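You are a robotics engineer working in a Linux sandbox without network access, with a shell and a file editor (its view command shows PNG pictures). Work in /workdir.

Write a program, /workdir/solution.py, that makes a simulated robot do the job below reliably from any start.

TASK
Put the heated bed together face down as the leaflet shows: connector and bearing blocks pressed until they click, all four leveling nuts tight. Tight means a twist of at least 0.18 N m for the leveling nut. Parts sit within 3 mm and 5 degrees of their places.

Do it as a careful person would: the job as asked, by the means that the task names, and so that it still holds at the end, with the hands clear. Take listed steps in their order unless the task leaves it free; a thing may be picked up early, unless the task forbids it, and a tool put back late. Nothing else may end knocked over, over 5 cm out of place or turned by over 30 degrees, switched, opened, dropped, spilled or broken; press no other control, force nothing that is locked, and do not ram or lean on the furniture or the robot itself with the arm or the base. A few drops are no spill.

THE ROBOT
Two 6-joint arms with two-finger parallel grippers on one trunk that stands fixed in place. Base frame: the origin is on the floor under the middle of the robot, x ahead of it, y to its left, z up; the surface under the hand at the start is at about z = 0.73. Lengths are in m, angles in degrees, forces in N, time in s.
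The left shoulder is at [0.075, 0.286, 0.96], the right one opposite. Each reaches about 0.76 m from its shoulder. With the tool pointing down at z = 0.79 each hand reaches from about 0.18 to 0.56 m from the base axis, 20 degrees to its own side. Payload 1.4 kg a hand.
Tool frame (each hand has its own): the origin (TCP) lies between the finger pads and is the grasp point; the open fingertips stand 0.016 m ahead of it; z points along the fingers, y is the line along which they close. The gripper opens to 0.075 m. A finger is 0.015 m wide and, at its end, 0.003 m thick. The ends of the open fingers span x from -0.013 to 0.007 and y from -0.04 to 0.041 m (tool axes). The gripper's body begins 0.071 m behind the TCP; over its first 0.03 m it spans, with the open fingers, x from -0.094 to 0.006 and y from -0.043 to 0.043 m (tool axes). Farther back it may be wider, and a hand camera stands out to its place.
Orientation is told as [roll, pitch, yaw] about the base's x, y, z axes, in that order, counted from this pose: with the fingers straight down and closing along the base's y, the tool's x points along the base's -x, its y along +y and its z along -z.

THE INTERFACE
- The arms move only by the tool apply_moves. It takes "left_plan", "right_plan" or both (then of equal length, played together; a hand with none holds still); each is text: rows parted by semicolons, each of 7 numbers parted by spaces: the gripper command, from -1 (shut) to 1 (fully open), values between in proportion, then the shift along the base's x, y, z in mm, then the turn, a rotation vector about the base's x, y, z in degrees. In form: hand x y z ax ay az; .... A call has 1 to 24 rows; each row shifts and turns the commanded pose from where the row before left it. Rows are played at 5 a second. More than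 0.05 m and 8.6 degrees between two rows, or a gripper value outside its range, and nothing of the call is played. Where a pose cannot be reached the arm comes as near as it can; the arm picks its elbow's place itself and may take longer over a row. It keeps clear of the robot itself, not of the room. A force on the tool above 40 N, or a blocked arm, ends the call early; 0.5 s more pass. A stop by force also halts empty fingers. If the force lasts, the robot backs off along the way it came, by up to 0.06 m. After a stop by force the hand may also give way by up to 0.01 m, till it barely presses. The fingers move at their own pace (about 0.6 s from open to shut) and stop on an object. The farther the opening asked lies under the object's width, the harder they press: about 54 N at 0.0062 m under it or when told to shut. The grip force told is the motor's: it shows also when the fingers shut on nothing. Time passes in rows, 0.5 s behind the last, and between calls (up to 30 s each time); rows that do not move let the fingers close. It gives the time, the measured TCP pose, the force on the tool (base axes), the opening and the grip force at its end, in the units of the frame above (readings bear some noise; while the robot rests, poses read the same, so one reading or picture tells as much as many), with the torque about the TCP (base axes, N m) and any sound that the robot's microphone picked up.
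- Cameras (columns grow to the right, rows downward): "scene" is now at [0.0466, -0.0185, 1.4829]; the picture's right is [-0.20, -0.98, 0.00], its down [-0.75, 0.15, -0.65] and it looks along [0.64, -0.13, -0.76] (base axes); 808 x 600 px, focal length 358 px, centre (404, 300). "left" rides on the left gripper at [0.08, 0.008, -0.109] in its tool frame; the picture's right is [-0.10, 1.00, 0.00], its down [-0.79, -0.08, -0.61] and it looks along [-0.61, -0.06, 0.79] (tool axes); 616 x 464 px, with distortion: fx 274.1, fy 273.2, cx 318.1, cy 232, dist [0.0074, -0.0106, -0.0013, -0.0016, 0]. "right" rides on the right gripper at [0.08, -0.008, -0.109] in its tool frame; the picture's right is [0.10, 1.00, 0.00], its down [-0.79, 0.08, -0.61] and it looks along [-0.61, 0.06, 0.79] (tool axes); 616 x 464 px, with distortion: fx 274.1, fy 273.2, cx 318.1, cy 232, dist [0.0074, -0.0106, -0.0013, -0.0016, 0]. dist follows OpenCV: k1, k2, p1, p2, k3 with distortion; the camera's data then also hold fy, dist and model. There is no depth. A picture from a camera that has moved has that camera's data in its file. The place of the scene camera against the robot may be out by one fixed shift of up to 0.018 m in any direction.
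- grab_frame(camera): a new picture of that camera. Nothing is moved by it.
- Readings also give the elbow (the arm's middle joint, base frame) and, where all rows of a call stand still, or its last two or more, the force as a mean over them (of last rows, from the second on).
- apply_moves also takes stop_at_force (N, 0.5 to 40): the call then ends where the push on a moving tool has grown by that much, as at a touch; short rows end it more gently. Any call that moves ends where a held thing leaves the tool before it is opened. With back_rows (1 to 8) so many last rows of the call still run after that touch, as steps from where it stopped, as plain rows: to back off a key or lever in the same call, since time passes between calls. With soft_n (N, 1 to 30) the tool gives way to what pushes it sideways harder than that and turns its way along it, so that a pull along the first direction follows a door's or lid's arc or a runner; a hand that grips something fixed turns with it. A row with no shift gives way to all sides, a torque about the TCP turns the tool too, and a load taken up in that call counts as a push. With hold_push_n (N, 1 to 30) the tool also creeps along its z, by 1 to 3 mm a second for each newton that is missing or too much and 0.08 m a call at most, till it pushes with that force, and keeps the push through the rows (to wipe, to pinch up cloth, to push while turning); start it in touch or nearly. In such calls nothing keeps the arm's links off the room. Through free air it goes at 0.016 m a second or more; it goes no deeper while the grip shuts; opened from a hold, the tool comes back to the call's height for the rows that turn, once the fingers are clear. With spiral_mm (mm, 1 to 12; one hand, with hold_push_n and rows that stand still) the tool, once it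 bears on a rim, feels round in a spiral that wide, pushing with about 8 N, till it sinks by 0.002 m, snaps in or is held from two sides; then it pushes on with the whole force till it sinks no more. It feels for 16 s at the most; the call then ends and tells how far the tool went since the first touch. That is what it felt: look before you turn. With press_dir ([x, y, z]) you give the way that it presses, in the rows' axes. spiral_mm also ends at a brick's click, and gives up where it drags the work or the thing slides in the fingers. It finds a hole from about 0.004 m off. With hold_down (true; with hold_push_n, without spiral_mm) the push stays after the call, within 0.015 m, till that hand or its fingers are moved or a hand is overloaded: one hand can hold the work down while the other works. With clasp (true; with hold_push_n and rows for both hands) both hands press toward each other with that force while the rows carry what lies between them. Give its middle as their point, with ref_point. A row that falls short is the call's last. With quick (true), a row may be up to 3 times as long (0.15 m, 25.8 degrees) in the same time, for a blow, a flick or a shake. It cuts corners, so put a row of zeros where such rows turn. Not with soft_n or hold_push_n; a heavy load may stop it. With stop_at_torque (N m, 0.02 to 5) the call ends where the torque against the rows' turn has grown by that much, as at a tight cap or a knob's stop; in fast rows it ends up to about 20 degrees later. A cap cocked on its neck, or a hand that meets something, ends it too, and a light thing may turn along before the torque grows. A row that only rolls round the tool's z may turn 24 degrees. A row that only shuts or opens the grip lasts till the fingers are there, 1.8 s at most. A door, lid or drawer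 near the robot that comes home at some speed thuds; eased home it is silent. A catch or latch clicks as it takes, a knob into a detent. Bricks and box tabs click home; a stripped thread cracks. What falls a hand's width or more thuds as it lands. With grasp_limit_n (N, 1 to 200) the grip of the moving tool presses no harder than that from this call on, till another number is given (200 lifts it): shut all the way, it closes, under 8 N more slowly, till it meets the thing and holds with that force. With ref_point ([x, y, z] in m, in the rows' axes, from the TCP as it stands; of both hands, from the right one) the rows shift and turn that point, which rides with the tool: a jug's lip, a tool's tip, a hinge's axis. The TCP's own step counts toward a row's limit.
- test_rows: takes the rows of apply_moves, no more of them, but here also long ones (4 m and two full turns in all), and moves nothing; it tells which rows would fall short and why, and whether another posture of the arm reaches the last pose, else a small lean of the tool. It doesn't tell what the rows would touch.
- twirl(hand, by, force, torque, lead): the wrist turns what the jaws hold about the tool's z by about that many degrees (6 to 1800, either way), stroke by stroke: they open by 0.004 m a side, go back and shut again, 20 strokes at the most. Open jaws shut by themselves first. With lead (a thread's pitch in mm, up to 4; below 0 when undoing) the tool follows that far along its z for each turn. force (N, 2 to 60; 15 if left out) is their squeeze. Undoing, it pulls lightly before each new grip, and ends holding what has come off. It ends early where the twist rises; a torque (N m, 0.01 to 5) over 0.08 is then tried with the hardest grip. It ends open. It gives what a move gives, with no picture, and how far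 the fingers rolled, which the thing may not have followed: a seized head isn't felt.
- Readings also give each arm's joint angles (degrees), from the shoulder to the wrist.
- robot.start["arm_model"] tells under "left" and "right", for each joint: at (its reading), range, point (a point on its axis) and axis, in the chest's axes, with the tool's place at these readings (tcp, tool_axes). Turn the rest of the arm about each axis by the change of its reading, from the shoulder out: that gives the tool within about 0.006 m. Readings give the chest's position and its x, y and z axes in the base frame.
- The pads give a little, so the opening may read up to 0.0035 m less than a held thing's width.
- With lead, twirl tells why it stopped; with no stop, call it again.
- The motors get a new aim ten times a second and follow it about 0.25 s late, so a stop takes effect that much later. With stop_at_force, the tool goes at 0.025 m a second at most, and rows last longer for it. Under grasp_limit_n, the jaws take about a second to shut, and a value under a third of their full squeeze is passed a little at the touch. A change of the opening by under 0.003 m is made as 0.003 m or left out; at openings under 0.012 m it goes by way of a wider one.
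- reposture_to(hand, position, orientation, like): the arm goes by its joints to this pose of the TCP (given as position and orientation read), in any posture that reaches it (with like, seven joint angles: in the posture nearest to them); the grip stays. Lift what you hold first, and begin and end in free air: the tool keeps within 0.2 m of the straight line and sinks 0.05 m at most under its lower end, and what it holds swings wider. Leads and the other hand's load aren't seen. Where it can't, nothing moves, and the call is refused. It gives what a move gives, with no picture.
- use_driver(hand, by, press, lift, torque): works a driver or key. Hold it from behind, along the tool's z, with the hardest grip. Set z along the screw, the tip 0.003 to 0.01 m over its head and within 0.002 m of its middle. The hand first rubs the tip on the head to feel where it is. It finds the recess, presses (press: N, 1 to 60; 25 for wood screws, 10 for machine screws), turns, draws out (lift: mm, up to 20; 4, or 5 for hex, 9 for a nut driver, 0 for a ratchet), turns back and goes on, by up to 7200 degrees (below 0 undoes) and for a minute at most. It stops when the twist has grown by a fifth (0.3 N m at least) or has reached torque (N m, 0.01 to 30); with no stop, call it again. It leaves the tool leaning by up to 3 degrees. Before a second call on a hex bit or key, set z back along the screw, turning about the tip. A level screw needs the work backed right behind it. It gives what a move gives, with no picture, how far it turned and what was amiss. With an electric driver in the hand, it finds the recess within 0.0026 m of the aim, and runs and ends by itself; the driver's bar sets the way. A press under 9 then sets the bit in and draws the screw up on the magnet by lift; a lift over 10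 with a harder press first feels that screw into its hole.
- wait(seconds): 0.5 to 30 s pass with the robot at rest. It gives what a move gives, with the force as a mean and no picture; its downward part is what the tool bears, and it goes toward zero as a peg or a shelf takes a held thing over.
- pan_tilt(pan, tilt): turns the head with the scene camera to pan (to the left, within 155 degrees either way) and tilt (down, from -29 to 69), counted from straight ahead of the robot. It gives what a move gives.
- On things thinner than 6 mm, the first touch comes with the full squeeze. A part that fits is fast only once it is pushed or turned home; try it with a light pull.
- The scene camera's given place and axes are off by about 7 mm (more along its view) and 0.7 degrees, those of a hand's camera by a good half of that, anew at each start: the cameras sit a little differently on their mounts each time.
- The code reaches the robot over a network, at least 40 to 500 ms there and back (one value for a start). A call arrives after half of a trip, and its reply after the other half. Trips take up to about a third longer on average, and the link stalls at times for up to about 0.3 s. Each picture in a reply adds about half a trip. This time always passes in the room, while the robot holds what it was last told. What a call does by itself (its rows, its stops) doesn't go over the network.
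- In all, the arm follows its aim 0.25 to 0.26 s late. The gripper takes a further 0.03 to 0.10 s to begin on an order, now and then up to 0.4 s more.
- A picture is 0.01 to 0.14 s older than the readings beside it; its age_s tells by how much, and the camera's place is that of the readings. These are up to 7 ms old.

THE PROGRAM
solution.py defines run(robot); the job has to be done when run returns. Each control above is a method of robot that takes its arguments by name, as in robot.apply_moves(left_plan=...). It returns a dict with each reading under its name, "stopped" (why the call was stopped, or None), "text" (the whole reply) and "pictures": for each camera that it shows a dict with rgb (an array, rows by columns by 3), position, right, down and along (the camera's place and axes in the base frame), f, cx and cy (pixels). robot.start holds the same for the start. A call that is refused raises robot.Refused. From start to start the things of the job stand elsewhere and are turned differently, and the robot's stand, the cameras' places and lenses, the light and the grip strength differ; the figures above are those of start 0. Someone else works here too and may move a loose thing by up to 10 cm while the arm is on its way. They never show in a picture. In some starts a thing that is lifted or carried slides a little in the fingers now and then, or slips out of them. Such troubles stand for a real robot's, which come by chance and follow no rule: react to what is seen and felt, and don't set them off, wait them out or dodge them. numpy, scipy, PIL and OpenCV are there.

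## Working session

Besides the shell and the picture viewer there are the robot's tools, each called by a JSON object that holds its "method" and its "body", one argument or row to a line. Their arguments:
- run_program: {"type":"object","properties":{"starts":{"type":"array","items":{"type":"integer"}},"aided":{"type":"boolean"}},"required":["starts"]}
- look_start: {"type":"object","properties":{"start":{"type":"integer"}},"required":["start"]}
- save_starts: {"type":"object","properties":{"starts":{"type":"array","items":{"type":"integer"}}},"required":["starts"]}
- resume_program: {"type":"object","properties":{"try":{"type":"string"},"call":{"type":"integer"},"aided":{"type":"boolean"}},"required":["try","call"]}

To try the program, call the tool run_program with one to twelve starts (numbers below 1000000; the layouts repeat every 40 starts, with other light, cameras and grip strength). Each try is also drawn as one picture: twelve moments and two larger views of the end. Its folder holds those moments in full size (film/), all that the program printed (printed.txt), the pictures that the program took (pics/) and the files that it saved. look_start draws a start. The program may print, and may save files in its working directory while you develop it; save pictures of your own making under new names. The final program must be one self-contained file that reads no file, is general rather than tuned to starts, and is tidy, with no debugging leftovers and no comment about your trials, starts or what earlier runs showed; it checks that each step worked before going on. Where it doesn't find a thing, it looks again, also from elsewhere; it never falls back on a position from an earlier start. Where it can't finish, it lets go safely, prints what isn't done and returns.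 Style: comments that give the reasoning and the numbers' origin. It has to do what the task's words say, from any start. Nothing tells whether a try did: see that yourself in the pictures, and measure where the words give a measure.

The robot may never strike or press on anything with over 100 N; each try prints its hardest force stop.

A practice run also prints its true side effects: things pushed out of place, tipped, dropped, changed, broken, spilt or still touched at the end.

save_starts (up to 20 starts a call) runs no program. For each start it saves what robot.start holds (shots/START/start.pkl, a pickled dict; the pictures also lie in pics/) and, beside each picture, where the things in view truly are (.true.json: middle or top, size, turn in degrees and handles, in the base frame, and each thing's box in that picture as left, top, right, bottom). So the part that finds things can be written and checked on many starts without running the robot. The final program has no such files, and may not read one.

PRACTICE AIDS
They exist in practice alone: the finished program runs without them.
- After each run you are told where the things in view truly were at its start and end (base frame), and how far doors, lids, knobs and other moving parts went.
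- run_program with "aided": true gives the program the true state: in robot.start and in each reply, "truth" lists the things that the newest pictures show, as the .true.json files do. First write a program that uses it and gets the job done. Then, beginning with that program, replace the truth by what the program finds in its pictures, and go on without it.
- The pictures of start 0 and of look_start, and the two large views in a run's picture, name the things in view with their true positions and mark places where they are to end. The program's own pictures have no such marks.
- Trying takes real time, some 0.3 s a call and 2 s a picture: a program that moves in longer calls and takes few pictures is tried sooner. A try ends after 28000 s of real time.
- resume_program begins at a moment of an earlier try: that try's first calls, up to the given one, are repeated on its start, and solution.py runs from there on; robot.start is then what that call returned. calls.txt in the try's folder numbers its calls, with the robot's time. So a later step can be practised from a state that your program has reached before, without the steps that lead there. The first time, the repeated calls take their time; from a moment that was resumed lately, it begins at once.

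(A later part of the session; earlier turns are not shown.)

```bash
cd /workdir; cat src/70_grasps.py src/75_handling.py
```

```text
# ---------------------------------------------------------------------------
# Choosing how to hold a part. One grip has to suit both where it lies and where
# it goes; if none does, the part is set down in between, the other way up, turned,
# or where the other arm can take it.
# ---------------------------------------------------------------------------

class Terrain:
    """What stands on the table, as maps with cells of 1 mm: for each height, how far it is to the nearest thing
    that reaches higher. Things count as solid right down, so where the hand has room it can also come and go
    straight from above. things: (shape, pose)."""

    CORNER, CELLS = np.array([0.05, -0.65]), (850, 1300)

    def __init__(self, things):
        solids = [apply(T, solid) for shape, T in [*things, (ARM_STAND, np.eye(4))] for solid in shape.solids]
        tops = np.array([max(round(2 * solid[:, 2].max() / MM) * MM / 2, TABLE_Z + MM) for solid in solids])
        self.levels, free = np.r_[TABLE_Z, np.unique(tops)], np.ones(self.CELLS, np.uint8)
        self.maps = np.zeros((len(self.levels) + 1, *self.CELLS), np.uint8)  # in half mm
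        self.maps[-1] = 255
        for i in range(len(self.levels) - 1, 0, -1):
            for solid in itertools.compress(solids, tops == self.levels[i]):
                outline = ((solid[:, :2] - self.CORNER)[:, ::-1] / MM * 16).round().astype(np.int32, order="C")
                cv2.fillConvexPoly(free, cv2.convexHull(outline), 0, shift=4)
            self.maps[i] = cv2.convertScaleAbs(cv2.distanceTransform(free, cv2.DIST_L2, 5), alpha=2)

    def distance(self, points):
        cells = np.clip(((points[..., :2] - self.CORNER) / MM).round(), 0, np.subtract(self.CELLS, 1)).astype(int)
        return self.maps[np.searchsorted(self.levels, points[..., 2]), cells[..., 0], cells[..., 1]] * (MM / 2)

    def room(self, tools, opening):
        """For an array of tool poses, by how much the hand could be off sideways without touching anything."""
        points, beside, below = gripper_points(round(opening / MM))
        rooms = []
        for T in np.array_split(np.asarray(tools), len(tools) // 1000 + 1):
            world = points @ T[:, :3, :3].transpose(0, 2, 1) + T[:, None, :3, 3] - below[:, None] * UP
            rooms.append((self.distance(world) - beside).min(1))
        return np.concatenate(rooms)

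    def best_opening(self, T, width):
        """The opening that leaves the fingers most room inside and outside, and that room."""
        openings = np.minimum(width + np.array([4, 6, 8, 11, 14, 18, 23, 28]) * MM, FULL_OPENING)
        rooms = np.array([self.room([T], opening)[0] for opening in openings])
        best = (rooms + 0.1 * openings).argmax()
        return openings[best], rooms[best]


class Grips:
    """All ways to pinch a kind of part, as arrays by pinch and by the tool's tilt about the closing line.
    tool: the tool's pose on the part. point, width: what is pinched. cost: less is firmer."""

    TILTS = rad(np.arange(0, 360, 6))

    def __init__(self, kind):
        pinches = []
        for turn, width, points in kind.holds:
            skin, _, _ = gripper_points(round(width + 6))
            for (point, cost), side, past in itertools.product(points.items(), (0, 180), (2.5, 4.5, 7, 10)):
                if side and not kind.period:
                    continue
                axes = [tool_axes(rad(turn + side), tilt) for tilt in self.TILTS]
                tools = np.array([pose(R, (point - (16 - past) * R[:, 2]) * MM) for R in axes])  # tips that far past
                clear = [kind.shape.distance(apply(T, skin)).min() > 2 * MM for T in tools]
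                pinches.append((tools, np.array(point) * MM, width * MM, np.where(clear, cost + 4 / past, np.inf)))
        self.tool, self.point, self.width, self.cost = map(np.array, zip(*pinches))


grips_for = functools.lru_cache(None)(Grips)


def twins(kind, T):
    """The poses in which the part looks the same as at T. For round parts, those with their y about level."""
    if not kind.period:
        T = T @ pose(rot_z(math.atan2(T[2, 1], T[2, 0])))
    poses = [T @ pose(rot_z(turn)) for turn in np.arange(0, 2 * np.pi - 1e-6, kind.period or rad(15))]
    if kind in (SHORT_SPACER, TALL_SPACER) and T[2, 2] < 0.9:
        poses += [P @ pose(rot_x(np.pi), 2 * kind.shape.centre) for P in poses]
    return [P for P in poses if kind.period or abs(P[2, 1]) < 0.25]


def posture_costs(arm, tools):
    """For an array of tool poses: infinite unless the arm can be there and 35 mm above; else a cost that grows
    near the joints' limits, and as the wrist leaves its stiffest place, which is over the fingertips."""
    q = np.array([arm.joints(tools), arm.joints(shifted(tools, 35 * MM * UP))])
    spare = np.nan_to_num(np.minimum(q - JOINT_LOW, JOINT_HIGH - q), nan=-1).min(0)
    slant = np.arccos(np.clip(-tools[:, 2, :3] @ unit(WRIST_TO_TCP), -1, 1))
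    costs = (np.exp(-spare / rad(12)).sum(1) + (slant / rad(30)) ** 2 + (q[0, :, 4] / rad(45)) ** 2
             + (tools[:, 2, 1] / 0.2) ** 2)
    return np.where((spare > 0).all(1), costs, np.inf)


def stance_costs(cell, kind, poses, terrain, gaps, weight):
    """What it costs to have the hand on the part at these poses, by arm, pose, pinch and tilt.
    gaps: between pad and part, in mm; the best counts. weight: how much the arm's posture matters."""
    grips, poses = grips_for(kind), np.array(poses)
    costs = np.full((2, len(poses), *grips.cost.shape), np.inf, np.float32)
    for i, (tools, width) in enumerate(zip(grips.tool, grips.width)):
        # Beyond a tilt of 53 degrees the camera is in the table.
        upward = poses[:, 2, :3] @ tools[:, :3, 1:3]
        tilt, at = np.nonzero((upward[..., 1] < -0.6) & (np.abs(upward[..., 0]) < 0.55) & (grips.cost[i, :, None] < 99))
        T = poses[at] @ tools[tilt]
        postures = np.array([posture_costs(arm, T) * weight for arm in cell.arms.values()])
        for arm, failed in cell.mishaps[-4:]:
            postures[SIDES.index(arm.side)] += (T[:, :3, :3] * failed[:3, :3]).sum((1, 2)) > 1 + 2 * math.cos(rad(20))
        some = np.isfinite(postures).any(0)
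        room = np.max([terrain.room(T[some], min(width + 2 * gap * MM, FULL_OPENING)) for gap in gaps], axis=0)
        tight = np.where(room > MM, 3 * np.exp((MM - room) / (1.5 * MM)) + 0.5 * np.exp(-room / (8 * MM)), np.inf)
        costs[:, at[some], i, tilt[some]] = postures[:, some] + tight
    return costs


def free_places(cell, kind, terrain):
    """Level places with room around them, spread over what the arms reach well. They are on the board or on
    the 9 cm of table before it, as other things may lie further off."""
    local = np.stack(np.meshgrid(np.arange(-0.34, 0.341, 0.01), np.arange(-0.24, 0.141, 0.01), 0), -1).reshape(-1, 3)
    points = apply(cell.board, local)
    points[:, 2] = ground(cell.board, points)
    room = terrain.distance(points + MM * UP) - kind.shape.radius
    usable = (np.abs((np.abs(local[:, :2]) - BOARD_HALF).max(1)) > kind.shape.radius + 8 * MM) & (room > 14 * MM)
    # The white connector is seen better on the board than on the white table.
    costs = np.where(usable, -2 * np.minimum(room, 0.05) + 0.02 * (kind is CONNECTOR) * (points[:, 2] < BOARD_Z), 9)
    wishes = [(0.33, 0)] + [(x, out * y) for x, y in ((0.36, 0.08), (0.34, 0.2), (0.45, 0.22), (0.42, 0.34))
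                            for out in (1, -1)]
    best = {(costs + np.linalg.norm(points[:, :2] - wish, axis=1)).argmin() for wish in wishes}
    return [points[i] for i in sorted(best) if usable[i]]


def stations(cell, kind, terrain):
    """The poses in which a part can be set down; and for each the number of its station, which twins share."""
    poses, numbers = [], []
    for place, rest in itertools.product(free_places(cell, kind, terrain), kind.rests):
        for turn in headings(kind, rest, rad(30)):
            T = pose(rot_z(turn) @ rest)
            T = shifted(T, place - np.r_[apply(T, kind.shape.centre)[:2], lowest(kind, T)])
            number = len(poses)
            poses += twins(kind, T)
            numbers += [number] * (len(poses) - number)
    return np.array(poses), np.array(numbers)


class Carry:
    """One move of a part. start, goal: its poses. final: the goal is the one asked for, not a station."""

    def __init__(self, arm, grips, pinch, tilt, start, goal, final, cost):
        self.arm, self.start, self.goal, self.final, self.cost = arm, start, goal, final, cost
        self.tool, self.point, self.width = grips.tool[pinch, tilt], grips.point[pinch], grips.width[pinch]


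# The hand can tilt by 48 degrees one way and 36 the other before it meets the table, not quite enough to stand
# a part up. So a part may be set down leaning by one or two steps of tilt, from which it drops onto its foot.
LEANS = {0: 0.0, 1: 0.6, -1: 0.6, 2: 1.8, -2: 1.8}


def next_carry(cell, part, goals=None, reserved=(), regrip_cost=1.5):
    """The first carry on the cheapest way to one of the goal poses, by way of three stations at most. Without
    goals, the part only has to get off the reserved things."""
    kind, grips, starts = part.kind, grips_for(part.kind), twins(part.kind, part.pose)
    takes = stance_costs(cell, kind, starts, Terrain(cell.things()), (4, 7, 11), 0.4)
    terrain = Terrain(cell.things(part) + list(reserved))
    finals = stance_costs(cell, kind, goals, terrain, (2,), 1.0) if goals else np.full_like(takes, np.inf)
    first, direct = takes.min(1) + grips.cost, finals.min(1)
    onward = direct  # by arm and grip: the cost of all that follows once the part is held that way
    if not (first + direct).min() < (direct + grips.cost).min() + regrip_cost + 1.5:
        poses, numbers = stations(cell, kind, terrain)
        if len(poses):
            stances = stance_costs(cell, kind, poses, terrain, (8,), 0.4)
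            puts = functools.reduce(np.minimum, (np.roll(stances, -lean, -1) + cost for lean, cost in LEANS.items()))
            puts += np.where(poses[:, 2, 2] > 0.99, regrip_cost, regrip_cost + 0.5)[:, None, None]
            for _ in range(3):
                rest = np.full(len(poses), np.inf if goals else 0.0)
                np.minimum.at(rest, numbers, (stances + (grips.cost + onward)[:, None]).min((0, 2, 3)))
                via = puts + rest[numbers, None, None].astype(np.float32)
                onward = np.minimum(direct, via.min(1))
    a, pinch, tilt = best = np.unravel_index((first + onward).argmin(), first.shape)
    if not np.isfinite((first + onward)[best]):
        raise Trouble(f"no grip brings the {kind.name} to its place")
    final = bool(direct[best] <= onward[best])
    if final:
        goal = goals[finals[a, :, pinch, tilt].argmin()]
    else:
        at = via[a, :, pinch, tilt].argmin()
        lean = min(LEANS, key=lambda n: stances[a, at, pinch, (tilt + n) % len(Grips.TILTS)] + LEANS[n])
        goal = poses[at] @ grips.tool[pinch, (tilt + lean) % len(Grips.TILTS)] @ inverse(grips.tool[pinch, tilt])
        goal = shifted(goal, (lowest(kind, poses[at]) - lowest(kind, goal)) * UP)
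    start = starts[takes[a, :, pinch, tilt].argmin()]
    return Carry(cell.arms[SIDES[a]], grips, pinch, tilt, start, goal, final, (first + onward)[best])


# ---------------------------------------------------------------------------
# Taking and setting down. Squeezes are in N: a light one first, so that a part is
# centred rather than flipped; a firm one, in which parts do not slide; and the
# hardest, for pressing.
# ---------------------------------------------------------------------------

LIGHT, FIRM, HARDEST = 10, 35, 200
TCP = np.zeros(3)


def grips_it(arm, width):
    """The pads give by up to 3.5 mm; a part that sits askew reads a little wider."""
    return -5 * MM < arm.opening - width < 2.5 * MM


def hover_over(arm, terrain, T, opening, least):
    """Brings the open hand over T, at least that high and with 9 mm of room, which a glide's end needs."""
    heights = least + np.arange(0, 50, 4) * MM
    ways = [shifted(T, height * UP) for height in heights if arm.solve(shifted(T, height * UP), -RESERVE) is not None]
    if not ways:
        raise Trouble(f"the {arm.side} hand does not reach {T[:3, 3].round(2)}")
    travel(arm, arm.reach(ways[np.minimum(terrain.room(ways, opening), 9 * MM).argmax()]))


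def descend(arm, T, room):
    """Straight down to T. A glide may stray by some mm; with less room than that the way is made in pulses."""
    if room > 9 * MM:
        straight(arm, T, free=True)
    else:
        for height in np.arange(-arm.gap(T, TCP)[2], 3 * MM, -5 * MM):
            arm.aim(shifted(T, height * UP), TCP, (max(0.4 * room, MM), rad(3), rad(3)), (-2 * MM, 2 * MM), 4)
    settle(arm, T)


def settle(arm, T):
    arm.aim(T, TCP, (1.2 * MM, rad(2.5), rad(2.5)), (-1 * MM, 1.2 * MM), 5)


class Hold:
    """A part in a hand. seen: its pose in the hand camera's axes, which no error of the arm's model touches."""

    def __init__(self, cell, part, carry, seen):
        self.cell, self.part, self.carry, self.seen = cell, part, carry, seen
        self.arm, self.kind = carry.arm, part.kind
        self.on_tool, self.view = inverse(self.arm.tool()) @ self.arm.camera() @ seen, None

    @property
    def pose(self):
        return self.arm.tool() @ self.on_tool

    @property
    def point(self):
        return self.on_tool[:3, 3]

    def tool_for(self, T):
        return T @ inverse(self.on_tool)

    def suits(self, tool, terrain):
        """Whether the hand reaches that pose and has room there."""
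        return self.arm.solve(tool, -RESERVE) is not None and terrain.room([tool], self.carry.width)[0] > -MM

    def look(self, fresh=False, slid=False, **options):
        """Measures the part in the fingers, and the plate in the same picture. Gives the part's pose.
        fresh: the fingers have just shut on it. slid: it may have slid or swung, being carried or pressed."""
        if not grips_it(self.arm, self.carry.width):
            raise Trouble(f"the {self.kind.name} has slipped out of the fingers")
        view = self.view = self.cell.look(self.arm, [(self.kind.shape, self.pose)], **options)
        sight, expected = Sight(view, self.kind, self.cell.assembly()), view.pose @ self.seen
        closing, pinch = view.tool[:3, 1], apply(expected, self.carry.point)
        level = unit(np.cross(closing, UP))
        axes = np.array([level, closing, np.cross(level, closing)]).T  # level between the pads, across them, up
        doubt = functools.partial(spread, axes=axes, lever=apply(expected, self.kind.shape.centre) - pinch)
        T, score = expected, sight.score(expected)
        if fresh:
            T, score = refine([sight], T, doubt((0.1, 2.5, 0.5), (2, 1, 3)), reaches=(8, 6, 4, 3, 2, 1.5))
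        else:  # what lies behind the part draws its edges this way and that, so only a clear gain counts
            refit = refine([sight], T, doubt((0.05, 0.3, 0.4), (0.7, 1.5, 0.7)))
            T, score = refit if refit[1] > score + 0.05 else (T, score)
        if slid or score < FITS:
            starts = [shifted(turned(expected, rot(closing * swing), pinch), axes[:, 2] * slide)
                      for swing in rad(np.arange(-28, 29, 7)) for slide in np.arange(-9, 6.1, 0.75) * MM]
            refit = refine([sight], max(starts, key=sight.score), doubt((0.1, 0.7, 1), (1, 4, 1)))
            P('   slid?', score, refit[1], mmdeg(difference(refit[0], T))) if refit[1] > score + 0.05 else 0  #D
            T, score = refit if refit[1] > score + 0.13 else (T, score)
        shot(view, self.kind, T, f'{score:.2f} {view.on_plate}')  #D
        P('   look', score, view.on_plate, 'S' * options.get('strained', 0), 'moved', mmdeg(np.kron(np.eye(2), axes.T) @ difference(T, expected)), truth_gap(self.cell, Part(self.kind, T)))  #D
        if score < 0.15:
            raise Trouble(f"the {self.kind.name} does not sit in the fingers as it should")
        self.seen, self.part.pose = inverse(view.pose) @ T, T
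        if options.get("strained"):
            self.on_tool = self.on_tool @ inverse(expected) @ T
        else:
            self.on_tool = inverse(self.arm.tool()) @ T
        return T

    def correct(self, off, doubt):
        """A picture tells the part's distance from the camera only to some 1.5 mm. Touching something tells more:
        off is how far it was last seen from where it must be, doubt how well that is known in x, y and z (mm)."""
        ray, weights = unit(self.part.centre - self.view.eye), np.array(doubt, float) ** -2
        slide = ray * np.clip(-(ray * weights) @ off / ((ray * weights) @ ray + 1.5 ** -2), -4 * MM, 4 * MM)
        self.part.pose = shifted(self.part.pose, slide)
        self.seen = inverse(self.view.pose) @ self.part.pose
        self.on_tool = shifted(self.on_tool, self.view.tool[:3, :3].T @ slide)
        P('   depth fix', slide @ ray * 1e3, slide * 1e3)  #D

    def travel(self, tool):
        travel(self.arm, self.arm.reach(tool), apply(self.on_tool, self.kind.shape.corners))

    def lift(self, height):
        """Straight up, or down, by that much."""
        return straight(self.arm, shifted(self.arm.tool(), height * UP), 4 * MM)

    def let_go(self):
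        """Opens as far as there is room, and leaves straight upwards. The part has to be entered where it is."""
        opening, _ = Terrain(self.cell.things()).best_opening(self.arm.tool(), self.carry.width)
        self.arm.set_opening(opening)
        self.cell.hold = None
        rise(self.arm, 35 * MM)


def take(cell, part, carry):
    """Picks the part up. It is measured once more from above, as it may have been moved, and from between the
    fingers, where the camera's own place no longer matters."""
    arm, kind, part.pose = cell.use(carry.arm), part.kind, carry.start
    terrain = Terrain(cell.things())
    opening, room = terrain.best_opening(part.pose @ carry.tool, carry.width)
    arm.set_opening(opening, LIGHT)
    cell.doubtful.append(part)
    tips = hand_points(part.pose @ carry.tool, opening)[:, 2].min()
    hover_over(arm, terrain, part.pose @ carry.tool, opening, highest(kind, part.pose) + 5 * MM - tips)
    for above in (True, False):
        view = cell.look(arm)
        doubt = spread((2, 2, 0.3), (0.5, 0.5, 3)) if above else spread((1.5, 1.5, 0.1), (0.3, 0.3, 2))
        sights = [Sight(view, kind, cell.assembly())]
        starts = [part.pose, *likely_poses(sights, [part.pose[:3, :3]], part.centre, 9 * MM, int(above))]
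        T, score = max((refine(sights, start, doubt) for start in starts), key=lambda fit: fit[1])
        P('  take', kind.name, score, mmdeg(difference(T, part.pose)), view.on_plate, 'open', opening * 1e3, 'room', room * 1e3, 'gap', mmdeg(arm.gap(T @ carry.tool, TCP)), truth_gap(cell, Part(kind, T))); shot(view, kind, T, f'take {score:.2f}')  #D
        if above and score < 0.3:
            raise Trouble(f"the {kind.name} is no longer where it was")
        if score > 0.3:
            part.pose = T
        if above:
            descend(arm, part.pose @ carry.tool, room)
    settle(arm, part.pose @ carry.tool)
    arm.set_opening(0)
    arm.set_opening(0, FIRM)
    P('  shut', arm.opening * 1e3, carry.width * 1e3, arm.reading('grip_force'))  #D
    if not grips_it(arm, carry.width):
        arm.set_opening(opening)
        raise Trouble(f"the fingers did not get hold of the {kind.name}")
    cell.loose.remove(part)
    hold = cell.hold = Hold(cell, part, carry, inverse(arm.camera()) @ part.pose)
    hold.look(fresh=True)
    rise(arm, 25 * MM)
    return hold


def set_down(hold, goal):
    """Sets the part down at that pose, with the hand as it was planned, and makes sure how it came to lie."""
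    cell, arm, kind = hold.cell, hold.arm, hold.kind
    planned, terrain = goal @ hold.carry.tool, Terrain(cell.things())
    hold.travel(shifted(planned, 20 * MM * UP))
    with contextlib.suppress(Trouble):  # however it sits, this is the way to put it right
        hold.look(slid=True)
    # If the part has swung in the fingers, the hand makes up for that as far as it has room.
    swing = rotvec(hold.tool_for(goal)[:3, :3] @ planned[:3, :3].T)
    for share in (1, 0.6, 0.3, 0):
        tool = turned(planned, rot(share * swing), goal[:3, 3])
        tool = shifted(tool, (lowest(kind, goal) - lowest(kind, tool @ hold.on_tool)) * UP)
        if hold.suits(tool, terrain):
            break
    straight(arm, shifted(tool, 6 * MM * UP), 5 * MM)
    arm.aim(tool, hold.point, (3 * MM, rad(2), rad(8)), (1.5 * MM, 6 * MM), 4)
    arm.lower(3 * MM - arm.gap(tool, hold.point)[2], hold.point)
    P('  set', mmdeg(difference(hold.pose, goal)))  #D
    hold.part.pose = hold.pose
    cell.loose.append(hold.part)
    cell.doubtful.append(hold.part)
    hold.let_go()
    cell.loose.remove(hold.part)
    part = examine(cell, kind, hold.part.centre, thorough=True)
    if part is None:
        raise Trouble(f"the {kind.name} is not where it was set down")
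    return part
```

```bash
cd /workdir; cat src/80_fitting.py src/85_nuts.py
```

```text
# ---------------------------------------------------------------------------
# Putting a part on. The holes are at most half a mm wider than their pegs, and
# cameras and pulses are good to about one; the pegs' round tips and a search
# make up the rest.
# ---------------------------------------------------------------------------

# Where to try, in steps along and across the camera's line of sight. A single picture tells least along it.
SEARCH = [(0, 0), (0, 0), (1, 0), (-1, 0), (0.5, 0.8), (0.5, -0.8), (-0.5, 0.8), (-0.5, -0.8), (2, 0), (-2, 0), (0, 0)]


def off_seat(hold, seat, **options):
    """Looks how far the part, which bears on the assembly, is from its seat."""
    hold.cell.gauge.loosen(0.4 * MM, rad(0.2))
    at = difference(hold.look(strained=True, at_plate=True, **options), hold.cell.plate @ seat)
    P('  at', sighted(hold, at), 'read', sighted(hold, difference(hold.pose, hold.cell.plate @ seat))[:3], hold.arm.reading('force'))  #D
    return at


def line_up(hold, entry, within):
    """Brings the part to where the shoulder alone lowers it to the entry, a pose on the plate, by turns looking
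    and pulsing. within: the allowed miss across (mm), in lean and in turn (degrees). Gives how high it hangs."""
    cell, arm, within = hold.cell, hold.arm, np.r_[within[0] * MM, rad(within[1:])]
    short = (cell.plate @ entry)[2, 3] + 5 * MM - hold.pose[2, 3]
    if short > 2 * MM:
        hold.lift(short)
    if arm.adrift:
        arm.anchor(arm.q)
    for left in range(3, -1, -1):
        hold.look(slid=left == 3, at_plate=True)
        if hold.view.on_plate is None and not left:
            raise Trouble("the bed plate is no longer where it was")
        target = cell.plate @ entry
        tool = hold.tool_for(target)
        if left == 3 and not hold.suits(tool, Terrain(cell.things())):
            raise Trouble(f"the {hold.kind.name} has shifted too far in the fingers")
        shoulder, gap = arm.levers(hold.point)[:, 1], difference(target, hold.pose)
        miss = shoulder * gap[2] / shoulder[2] - gap
        near = np.array([norm(miss[:2]), norm(miss[3:5]), abs(miss[5])]) < 1.3 * within
        if not left or (near.all() and -8 * MM < gap[2] < 0 and hold.view.on_plate is not None):
            P('  try', hold.arm.reply['time'], 'looks', 4 - left, 'miss', sighted(hold, miss), 'height', -gap[2] * 1e3)  #D
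            return -gap[2]
        if left > 1 and (not near[1] or norm(gap[:3]) > 12 * MM):
            straight(arm, hold.tool_for(moved(target, shoulder * 7 * MM / shoulder[2])), 5 * MM)
        arm.aim(tool, hold.point, within, (1.5 * MM, 6 * MM), 6)


def start_on(hold, seat, entry, deep, pitch, within, twist=0):
    """Lowers the part here and there over its seat, and yields each time that it has gone on. All in mm and degrees.
    entry: how high over its seat it meets the peg. deep: how far it has sunk from there once it has found the way.
    pitch: the step of the search. within: as in line_up. twist: of the wobble."""
    arm, entry, deep = hold.arm, entry * MM, deep * MM
    along = hold.cell.plate[:3, :3].T @ unit((hold.pose - arm.camera())[:3, 3] * (1, 1, 0))
    for i, (ahead, aside) in enumerate(np.array(SEARCH) * pitch * MM):
        height = line_up(hold, shifted(seat, ahead * along + aside * np.cross(UP, along) + entry * UP), within)
        command = arm.lower(height + deep + 7 * MM, hold.point)  # presses with 3 to 5 N
        for size in rad([1.2, 2.5]):
            if hold.pose[2, 3] > (hold.cell.plate @ seat)[2, 3] + entry - deep - 2 * MM:
                arm.wobble(command, size, rad(twist) + size / 2)
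        at = off_seat(hold, seat)
        if norm(at[:2]) < 5 * MM and at[2] < entry - deep:
            hold.correct(at[:3], (0.8, 0.8, np.inf))
            yield
        elif norm(at[:2]) < 5 * MM and i == 0:
            hold.correct(at[:3] - entry * UP, (np.inf, np.inf, 1))
    raise Trouble(f"the {hold.kind.name} does not go on")


def slide_home(hold, seat):
    """Down the stud, 12 mm at a time, and at last 3 mm more than is left, which presses with about 2 N."""
    height = hold.part.pose[2, 3] - (hold.cell.plate @ seat)[2, 3]
    while height > 14 * MM:
        hold.lift(-12 * MM)
        height = min(off_seat(hold, seat, slid=True)[2], height - 6 * MM)
    hold.lift(-height - 3 * MM)


def press(arm, point):
    """Bears straight down at a point of the tool, harder and harder until there is a snap. True if there was one.
    Beyond some 30 N the robot takes the arm for blocked, and ends the push by itself."""
    start, heard, command = arm.q, len(arm.sounds), arm.q
    for force in range(8, 44, 7):
        command = start + arm.strain(-force * UP, point)
        going = arm.play([start + arm.strain((3 - force) * UP, point), command, command])
        P('  press', force, going, arm.reading('force'), deg(arm.q - start), arm.sounds[heard:])  #D
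        if not going or arm.sounds[heard:]:
            break
    if not arm.adrift:
        arm.play([arm.q + share * (command - arm.q) for share in (0.6, 0.3, 0)])
    return bool({"snap", "click"} & set(arm.sounds[heard:]))


# The studs' round tips end 31 mm over the plate and bear from about 29.5 mm; the relief's pin and the socket are
# 7 mm high, the carriage's pins 6 mm.

def fit_relief(hold, seat):
    """Onto the stud, then turned about that until the second hole meets its pin."""
    next(start_on(hold, seat, 29.5, 5, 1.6, (0.6, 2, 1.5)))
    next(start_on(hold, seat, 7, 3, 0, (3, 3, 1.2), 3))
    slide_home(hold, seat)


def fit_spacer(hold, seat):
    next(start_on(hold, seat, 29.5 - seat[2, 3] / MM, 5, 1.6, (0.6, 2, 30)))
    slide_home(hold, seat)


def fit_carriage(hold, seat):
    next(start_on(hold, seat, 12, 4, 1.2, (0.6, 1.5, 0.5)))
    slide_home(hold, seat)


def fit_block(hold, seat):
    hold.arm.set_opening(0, HARDEST)
    for _ in start_on(hold, seat, 6, 2, 1, (0.5, 1.5, 1.5), 1):
        if press(hold.arm, hold.point):
            return
        off_seat(hold, seat, slid=True)


def fit_connector(hold, seat):
    """The plug (16 x 9) has 0.4 mm to spare in the socket and no chamfer, so set down flat it only rests on the rim.
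    Tipped, one corner dips 1 mm into the opening from anywhere within 3 mm. That corner is drawn into the
    socket's, where the plug sinks; then it is set upright and pressed."""
    cell, arm, tries = hold.cell, hold.arm, []
    arm.set_opening(0, HARDEST)
    terrain = Terrain(cell.things())
    for corner in np.array([(x, y, 0) for x in (-1, 1) for y in (-1, 1)]):
        tipped = pose(rot(rad([-9 * corner[1], 6 * corner[0], 0])), (corner * (5.2, 1.7, 0) + 6 * UP) * MM)
        entry = seat @ tipped @ pose(p=-corner * (8, 4.5, 0) * MM)
        tool = hold.tool_for(cell.plate @ entry)
        if hold.suits(shifted(tool, -4 * MM * UP), terrain):
            tries.append((min(posture_costs(arm, tool[None])[0], 99), entry, seat[:3, :3] @ unit(corner)))
    for _, entry, towards in sorted(tries, key=lambda t: t[0])[:3] * 2:
        arm.lower(line_up(hold, entry, (0.9, 2, 1)) + 4 * MM, hold.point)
        touching, start = off_seat(hold, seat)[2], arm.q
        for side, down in ((2.5, 2), (4.5, 2.5), (3.5, 7)):  # N; the plate begins to slide at about 5 N
            arm.wobble(start + arm.strain(side * cell.plate[:3, :3] @ towards - down * UP, hold.point), 0, rad(2))
            off_seat(hold, seat)  #D
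        at = off_seat(hold, seat, slid=True)
        if at[2] < max(touching - 2 * MM, 4 * MM) and norm(at[:2]) < 4 * MM:
            upright = [moved(arm.tool() @ pose(p=hold.point), -t * at * (0, 0, 0, 1, 1, 0)) for t in eased(6)]
            down = arm.spring(-6 * UP, hold.point)
            arm.glide([arm.reach(T @ pose(p=-hold.point)) + down for T in upright])
            off_seat(hold, seat, slid=True)  #D
            if press(arm, hold.point):
                return
    raise Trouble("the connector does not go in")


def put_on(hold, seat, fit):
    """Carries the part to its seat on the plate, fits it and lets go. Gives its entry among the mounted."""
    cell = hold.cell
    pegs = max(seat[2, 3] + 7 * MM, 31 * MM * (hold.kind is not CONNECTOR))
    hold.travel(hold.tool_for(shifted(cell.plate @ seat, (pegs - seat[2, 3] + 17 * MM) * UP)))
    fit(hold, seat)
    part = Part(hold.kind, seat)
    cell.mounted.append(part)
    hold.let_go()
    cell.gauge.loosen(1 * MM, rad(0.5))
    return part


def in_place(cell, part, views=()):
    """Whether a mounted part shows at its seat, within the 3 mm and 5 degrees of the task, in one of these
    pictures or else in one of two more."""
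    views, kind = list(views), part.kind
    for i in range(len(views) + 2):
        if i == len(views):
            centre = apply(cell.plate, part.centre)
            views.append(cell.look_at(cell.nearer_arm(centre), centre, views))
        seat = cell.plate @ part.pose
        sight = Sight(views[i], kind, cell.assembly(but=part))
        T, score = refine([sight], seat, spread((0.5, 0.5, 2), (1.5, 1.5, 2)), reaches=(5, 4, 3, 2, 1.5))
        off = difference(T, seat)
        P('  in place?', kind.name, score, mmdeg(off), views[i].on_plate, truth_gap(cell, Part(kind, seat))); shot(views[i], kind, T, f'in {score:.2f}')  #D
        if score > FITS and norm(off[:3]) < 2.5 * MM and norm(off[3:6 if kind.period else 5]) < rad(4):
            return True
    return False


# ---------------------------------------------------------------------------
# The nuts: six turns of 0.8 mm, then tight. The tool's roll axis passes 44 mm
# beside the fingertips, so a turn of the upright hand takes the whole arm along,
# whose friction drags the plate about. Tilted by 15 degrees, the wrist stays over
# the nut, and only its soft joints move.
# ---------------------------------------------------------------------------

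NUT_WIDTH, STROKE_OPENING, THREAD_LENGTH = 38 * MM, 48 * MM, 5 * MM
TIGHT = 0.30  # N m over the wrist's own friction; the task asks 0.18, and the reading is good to about 0.05


def turn_about(arm, centre, angle, drop, **options):
    """Turns the tool about the vertical through the centre, lowering it at once by drop, as far as the arm
    reaches. Gives the angle that it tried, and whether it ran through."""
    start, way = arm.tool(), [arm.q]
    for t in eased(int(abs(angle) / rad(6.7)) + 1):
        q = arm.solve(shifted(turned(start, rot_z(angle * t), centre), -drop * min(1, 4 * t) * UP), -RESERVE)
        if q is None:
            break
        way.append(q)
    return arm.glide(way[1:] or way, **options)


def fit_nut(hold, seat):
    """Onto the stud's tip, and a first turn in the grip that carried it, so that it stays when that opens."""
    next(start_on(hold, seat, 8.5, 2.5, 1.6, (0.6, 1.5, 30)))
    arm, centre = hold.arm, (hold.cell.plate @ seat)[:3, 3]
    turns = -rad(np.arange(0, 46, 5))
    rooms = Terrain(hold.cell.things()).room([turned(arm.tool(), rot_z(a), centre) for a in turns], NUT_WIDTH)
    turn_about(arm, centre, turns[max(np.cumprod(rooms > MM).sum() - 1, 0)], 3 * MM)


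class Spanner:
    """A hand that works a mounted nut by strokes, each from the azimuth first down to last."""

    def __init__(self, cell, nut):
        self.cell, self.nut, self.terrain = cell, nut, Terrain(cell.things())
        best = (np.inf,)
        for arm, tilt in itertools.product(cell.arms.values(), rad([12, 17, 22, 27, 33])):
            azimuths = bearing(arm, self.seat) + rad(np.arange(-150, 151, 5))
            tools = np.array([self.tool(azimuth, tilt, 0) for azimuth in azimuths])
            room = self.terrain.room(tools, STROKE_OPENING)
            costs = np.where(room > 1.5 * MM, posture_costs(arm, tools) + 2 * np.exp(-room / (3 * MM)), np.inf)
            for last, n in itertools.product(range(len(costs)), range(6, 38, 2)):
                if last + n < len(costs):
                    cost = costs[last:last + n + 1].max() + 60 / n + ((tilt - rad(16)) / rad(12)) ** 2
                    best = min(best, (cost, arm, tilt, azimuths[last + n], azimuths[last]), key=lambda b: b[0])
        if not np.isfinite(best[0]):
            raise Trouble("no hand has room to turn the leveling nut")
        _, self.arm, self.tilt, self.first, self.last = best
        self.friction = []  # the twist that was read at the ends of free strokes
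        P('  spanner', self.arm.side, best[0], 'tilt', deg(self.tilt), 'az', deg(self.first - bearing(self.arm, self.seat)), deg(self.last - bearing(self.arm, self.seat)))  #D

    @property
    def seat(self):
        return apply(self.cell.plate, self.nut.pose[:3, 3])

    def tool(self, azimuth, tilt=None, height=None):
        """The fingertips reach 3.5 mm past the middle of the nut's rim, and a little less far the more the hand is
        tilted, which keeps their corners off the carriage."""
        tilt, height = tilt or self.tilt, self.nut.raised if height is None else height
        R = tool_axes(azimuth, tilt)
        return pose(R, self.seat + (height + 7.7 * MM + max(tilt - rad(17), 0) * 8 * MM) * UP - 12.5 * MM * R[:, 2])

    def azimuth(self):
        ahead = heading(self.arm.tool() @ pose(POINTING_DOWN))
        middle = (self.first + self.last) / 2
        return middle + (ahead - middle + np.pi) % (2 * np.pi) - np.pi

    def look(self):
        """Measures the plate, which a stroke may have pushed, and how high the nut still is."""
        cell, nut = self.cell, self.nut
        cell.gauge.loosen(1.5 * MM, rad(1.5))
        view = cell.look(self.arm, at_plate=True)
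        seat = cell.plate @ nut.pose
        sight = Sight(view, NUT, cell.assembly(but=nut))
        T, score = refine([sight], shifted(seat, nut.raised * UP), spread((0.3, 0.3, 1), 0.5), reaches=(6, 4, 3, 2, 1.5))
        P('  nut', self.arm.reply['time'], score, view.on_plate, mmdeg(difference(T, seat)), 'gap', mmdeg(self.arm.gap(self.tool(self.azimuth()), TCP))[:3], truth_gap(cell, Part(NUT, seat))); shot(view, NUT, T, f'{score:.2f} {view.on_plate}')  #D
        if view.on_plate is None or score < 0.25:
            raise Trouble("the leveling nut or the plate is not where it should be")
        nut.raised = float(np.clip(T[2, 3] - seat[2, 3], 0, THREAD_LENGTH + MM))

    def approach(self, azimuth):
        self.cell.use(self.arm).set_opening(STROKE_OPENING, 12)
        hover_over(self.arm, self.terrain, self.tool(azimuth), STROKE_OPENING, 14 * MM)
        self.look()
        descend(self.arm, self.tool(azimuth), 4 * MM)

    def stroke(self):
        """Goes back open, then turns the nut on in a light grip. False if it met resistance."""
        arm, start = self.arm, self.azimuth()
        shares = eased(int(abs(self.first - start) / rad(7)) + 1)
        arm.glide([arm.reach(self.tool(start + (self.first - start) * t)) for t in shares])
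        self.look()
        arm.aim(self.tool(self.first), TCP, (2 * MM, rad(3), rad(15)), (-1 * MM, 1.5 * MM), 3)
        arm.set_opening(0)
        if not grips_it(arm, NUT_WIDTH):
            raise Trouble("the fingers did not get hold of the leveling nut")
        free = turn_about(arm, self.seat, self.last - self.azimuth(), 1.5 * MM, stop_at_torque=0.12)
        P('  stroke', free, deg(self.azimuth() - self.last), arm.reading('force'), arm.reading('wrist_torque'))  #D
        if free:
            self.friction.append(arm.reading("wrist_torque")[2])
        arm.set_opening(STROKE_OPENING)
        return free

    def tighten(self):
        """Turns on by 2 degrees at a time, bearing down with 10 N so that the plate does not turn along, until
        the twist is enough. False if the stroke ends first."""
        arm, friction = self.arm, np.clip(np.median(self.friction or [0.1]), 0.04, 0.12)
        self.look()
        settle(arm, self.tool(self.azimuth()))
        arm.set_opening(0, FIRM)
        start, tight = arm.tool(), 0
        down = arm.strain(-10 * UP, apply(inverse(start), self.seat))
        for angle in np.arange(rad(6), min(self.azimuth() - self.last, rad(100)) + rad(25), rad(2)):
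            q = arm.solve(turned(start, rot_z(-angle), self.seat), -RESERVE)
            if q is None or not arm.play([q + down] * 2) or not grips_it(arm, NUT_WIDTH):
                break
            P('  twist', deg(angle), deg(difference(arm.tool(), start)[5]), arm.reading('force'), arm.reading('wrist_torque'), friction)  #D
            tight += arm.reading("wrist_torque")[2] > friction + TIGHT
            if tight == 2:  # a single reading may be noise
                break
        arm.play([arm.q + down / 2, arm.q])
        arm.set_opening(STROKE_OPENING, 12)
        return tight == 2


def screw_down(cell, nut):
    spanner = Spanner(cell, nut)
    spanner.approach(spanner.first)
    turns = 0
    while turns < 12:  # twice what the thread takes
        turns += (spanner.first - spanner.last) / (2 * np.pi)
        if spanner.stroke():
            continue
        rise(spanner.arm, 20 * MM)
        spanner.approach(spanner.first)
        if nut.raised < 2 * MM:
            nut.tight = spanner.tighten()
            if nut.tight:
                rise(spanner.arm, 35 * MM)
                cell.gauge.loosen(2 * MM, rad(2))
                return
    raise Trouble("the leveling nut does not get tight")
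```

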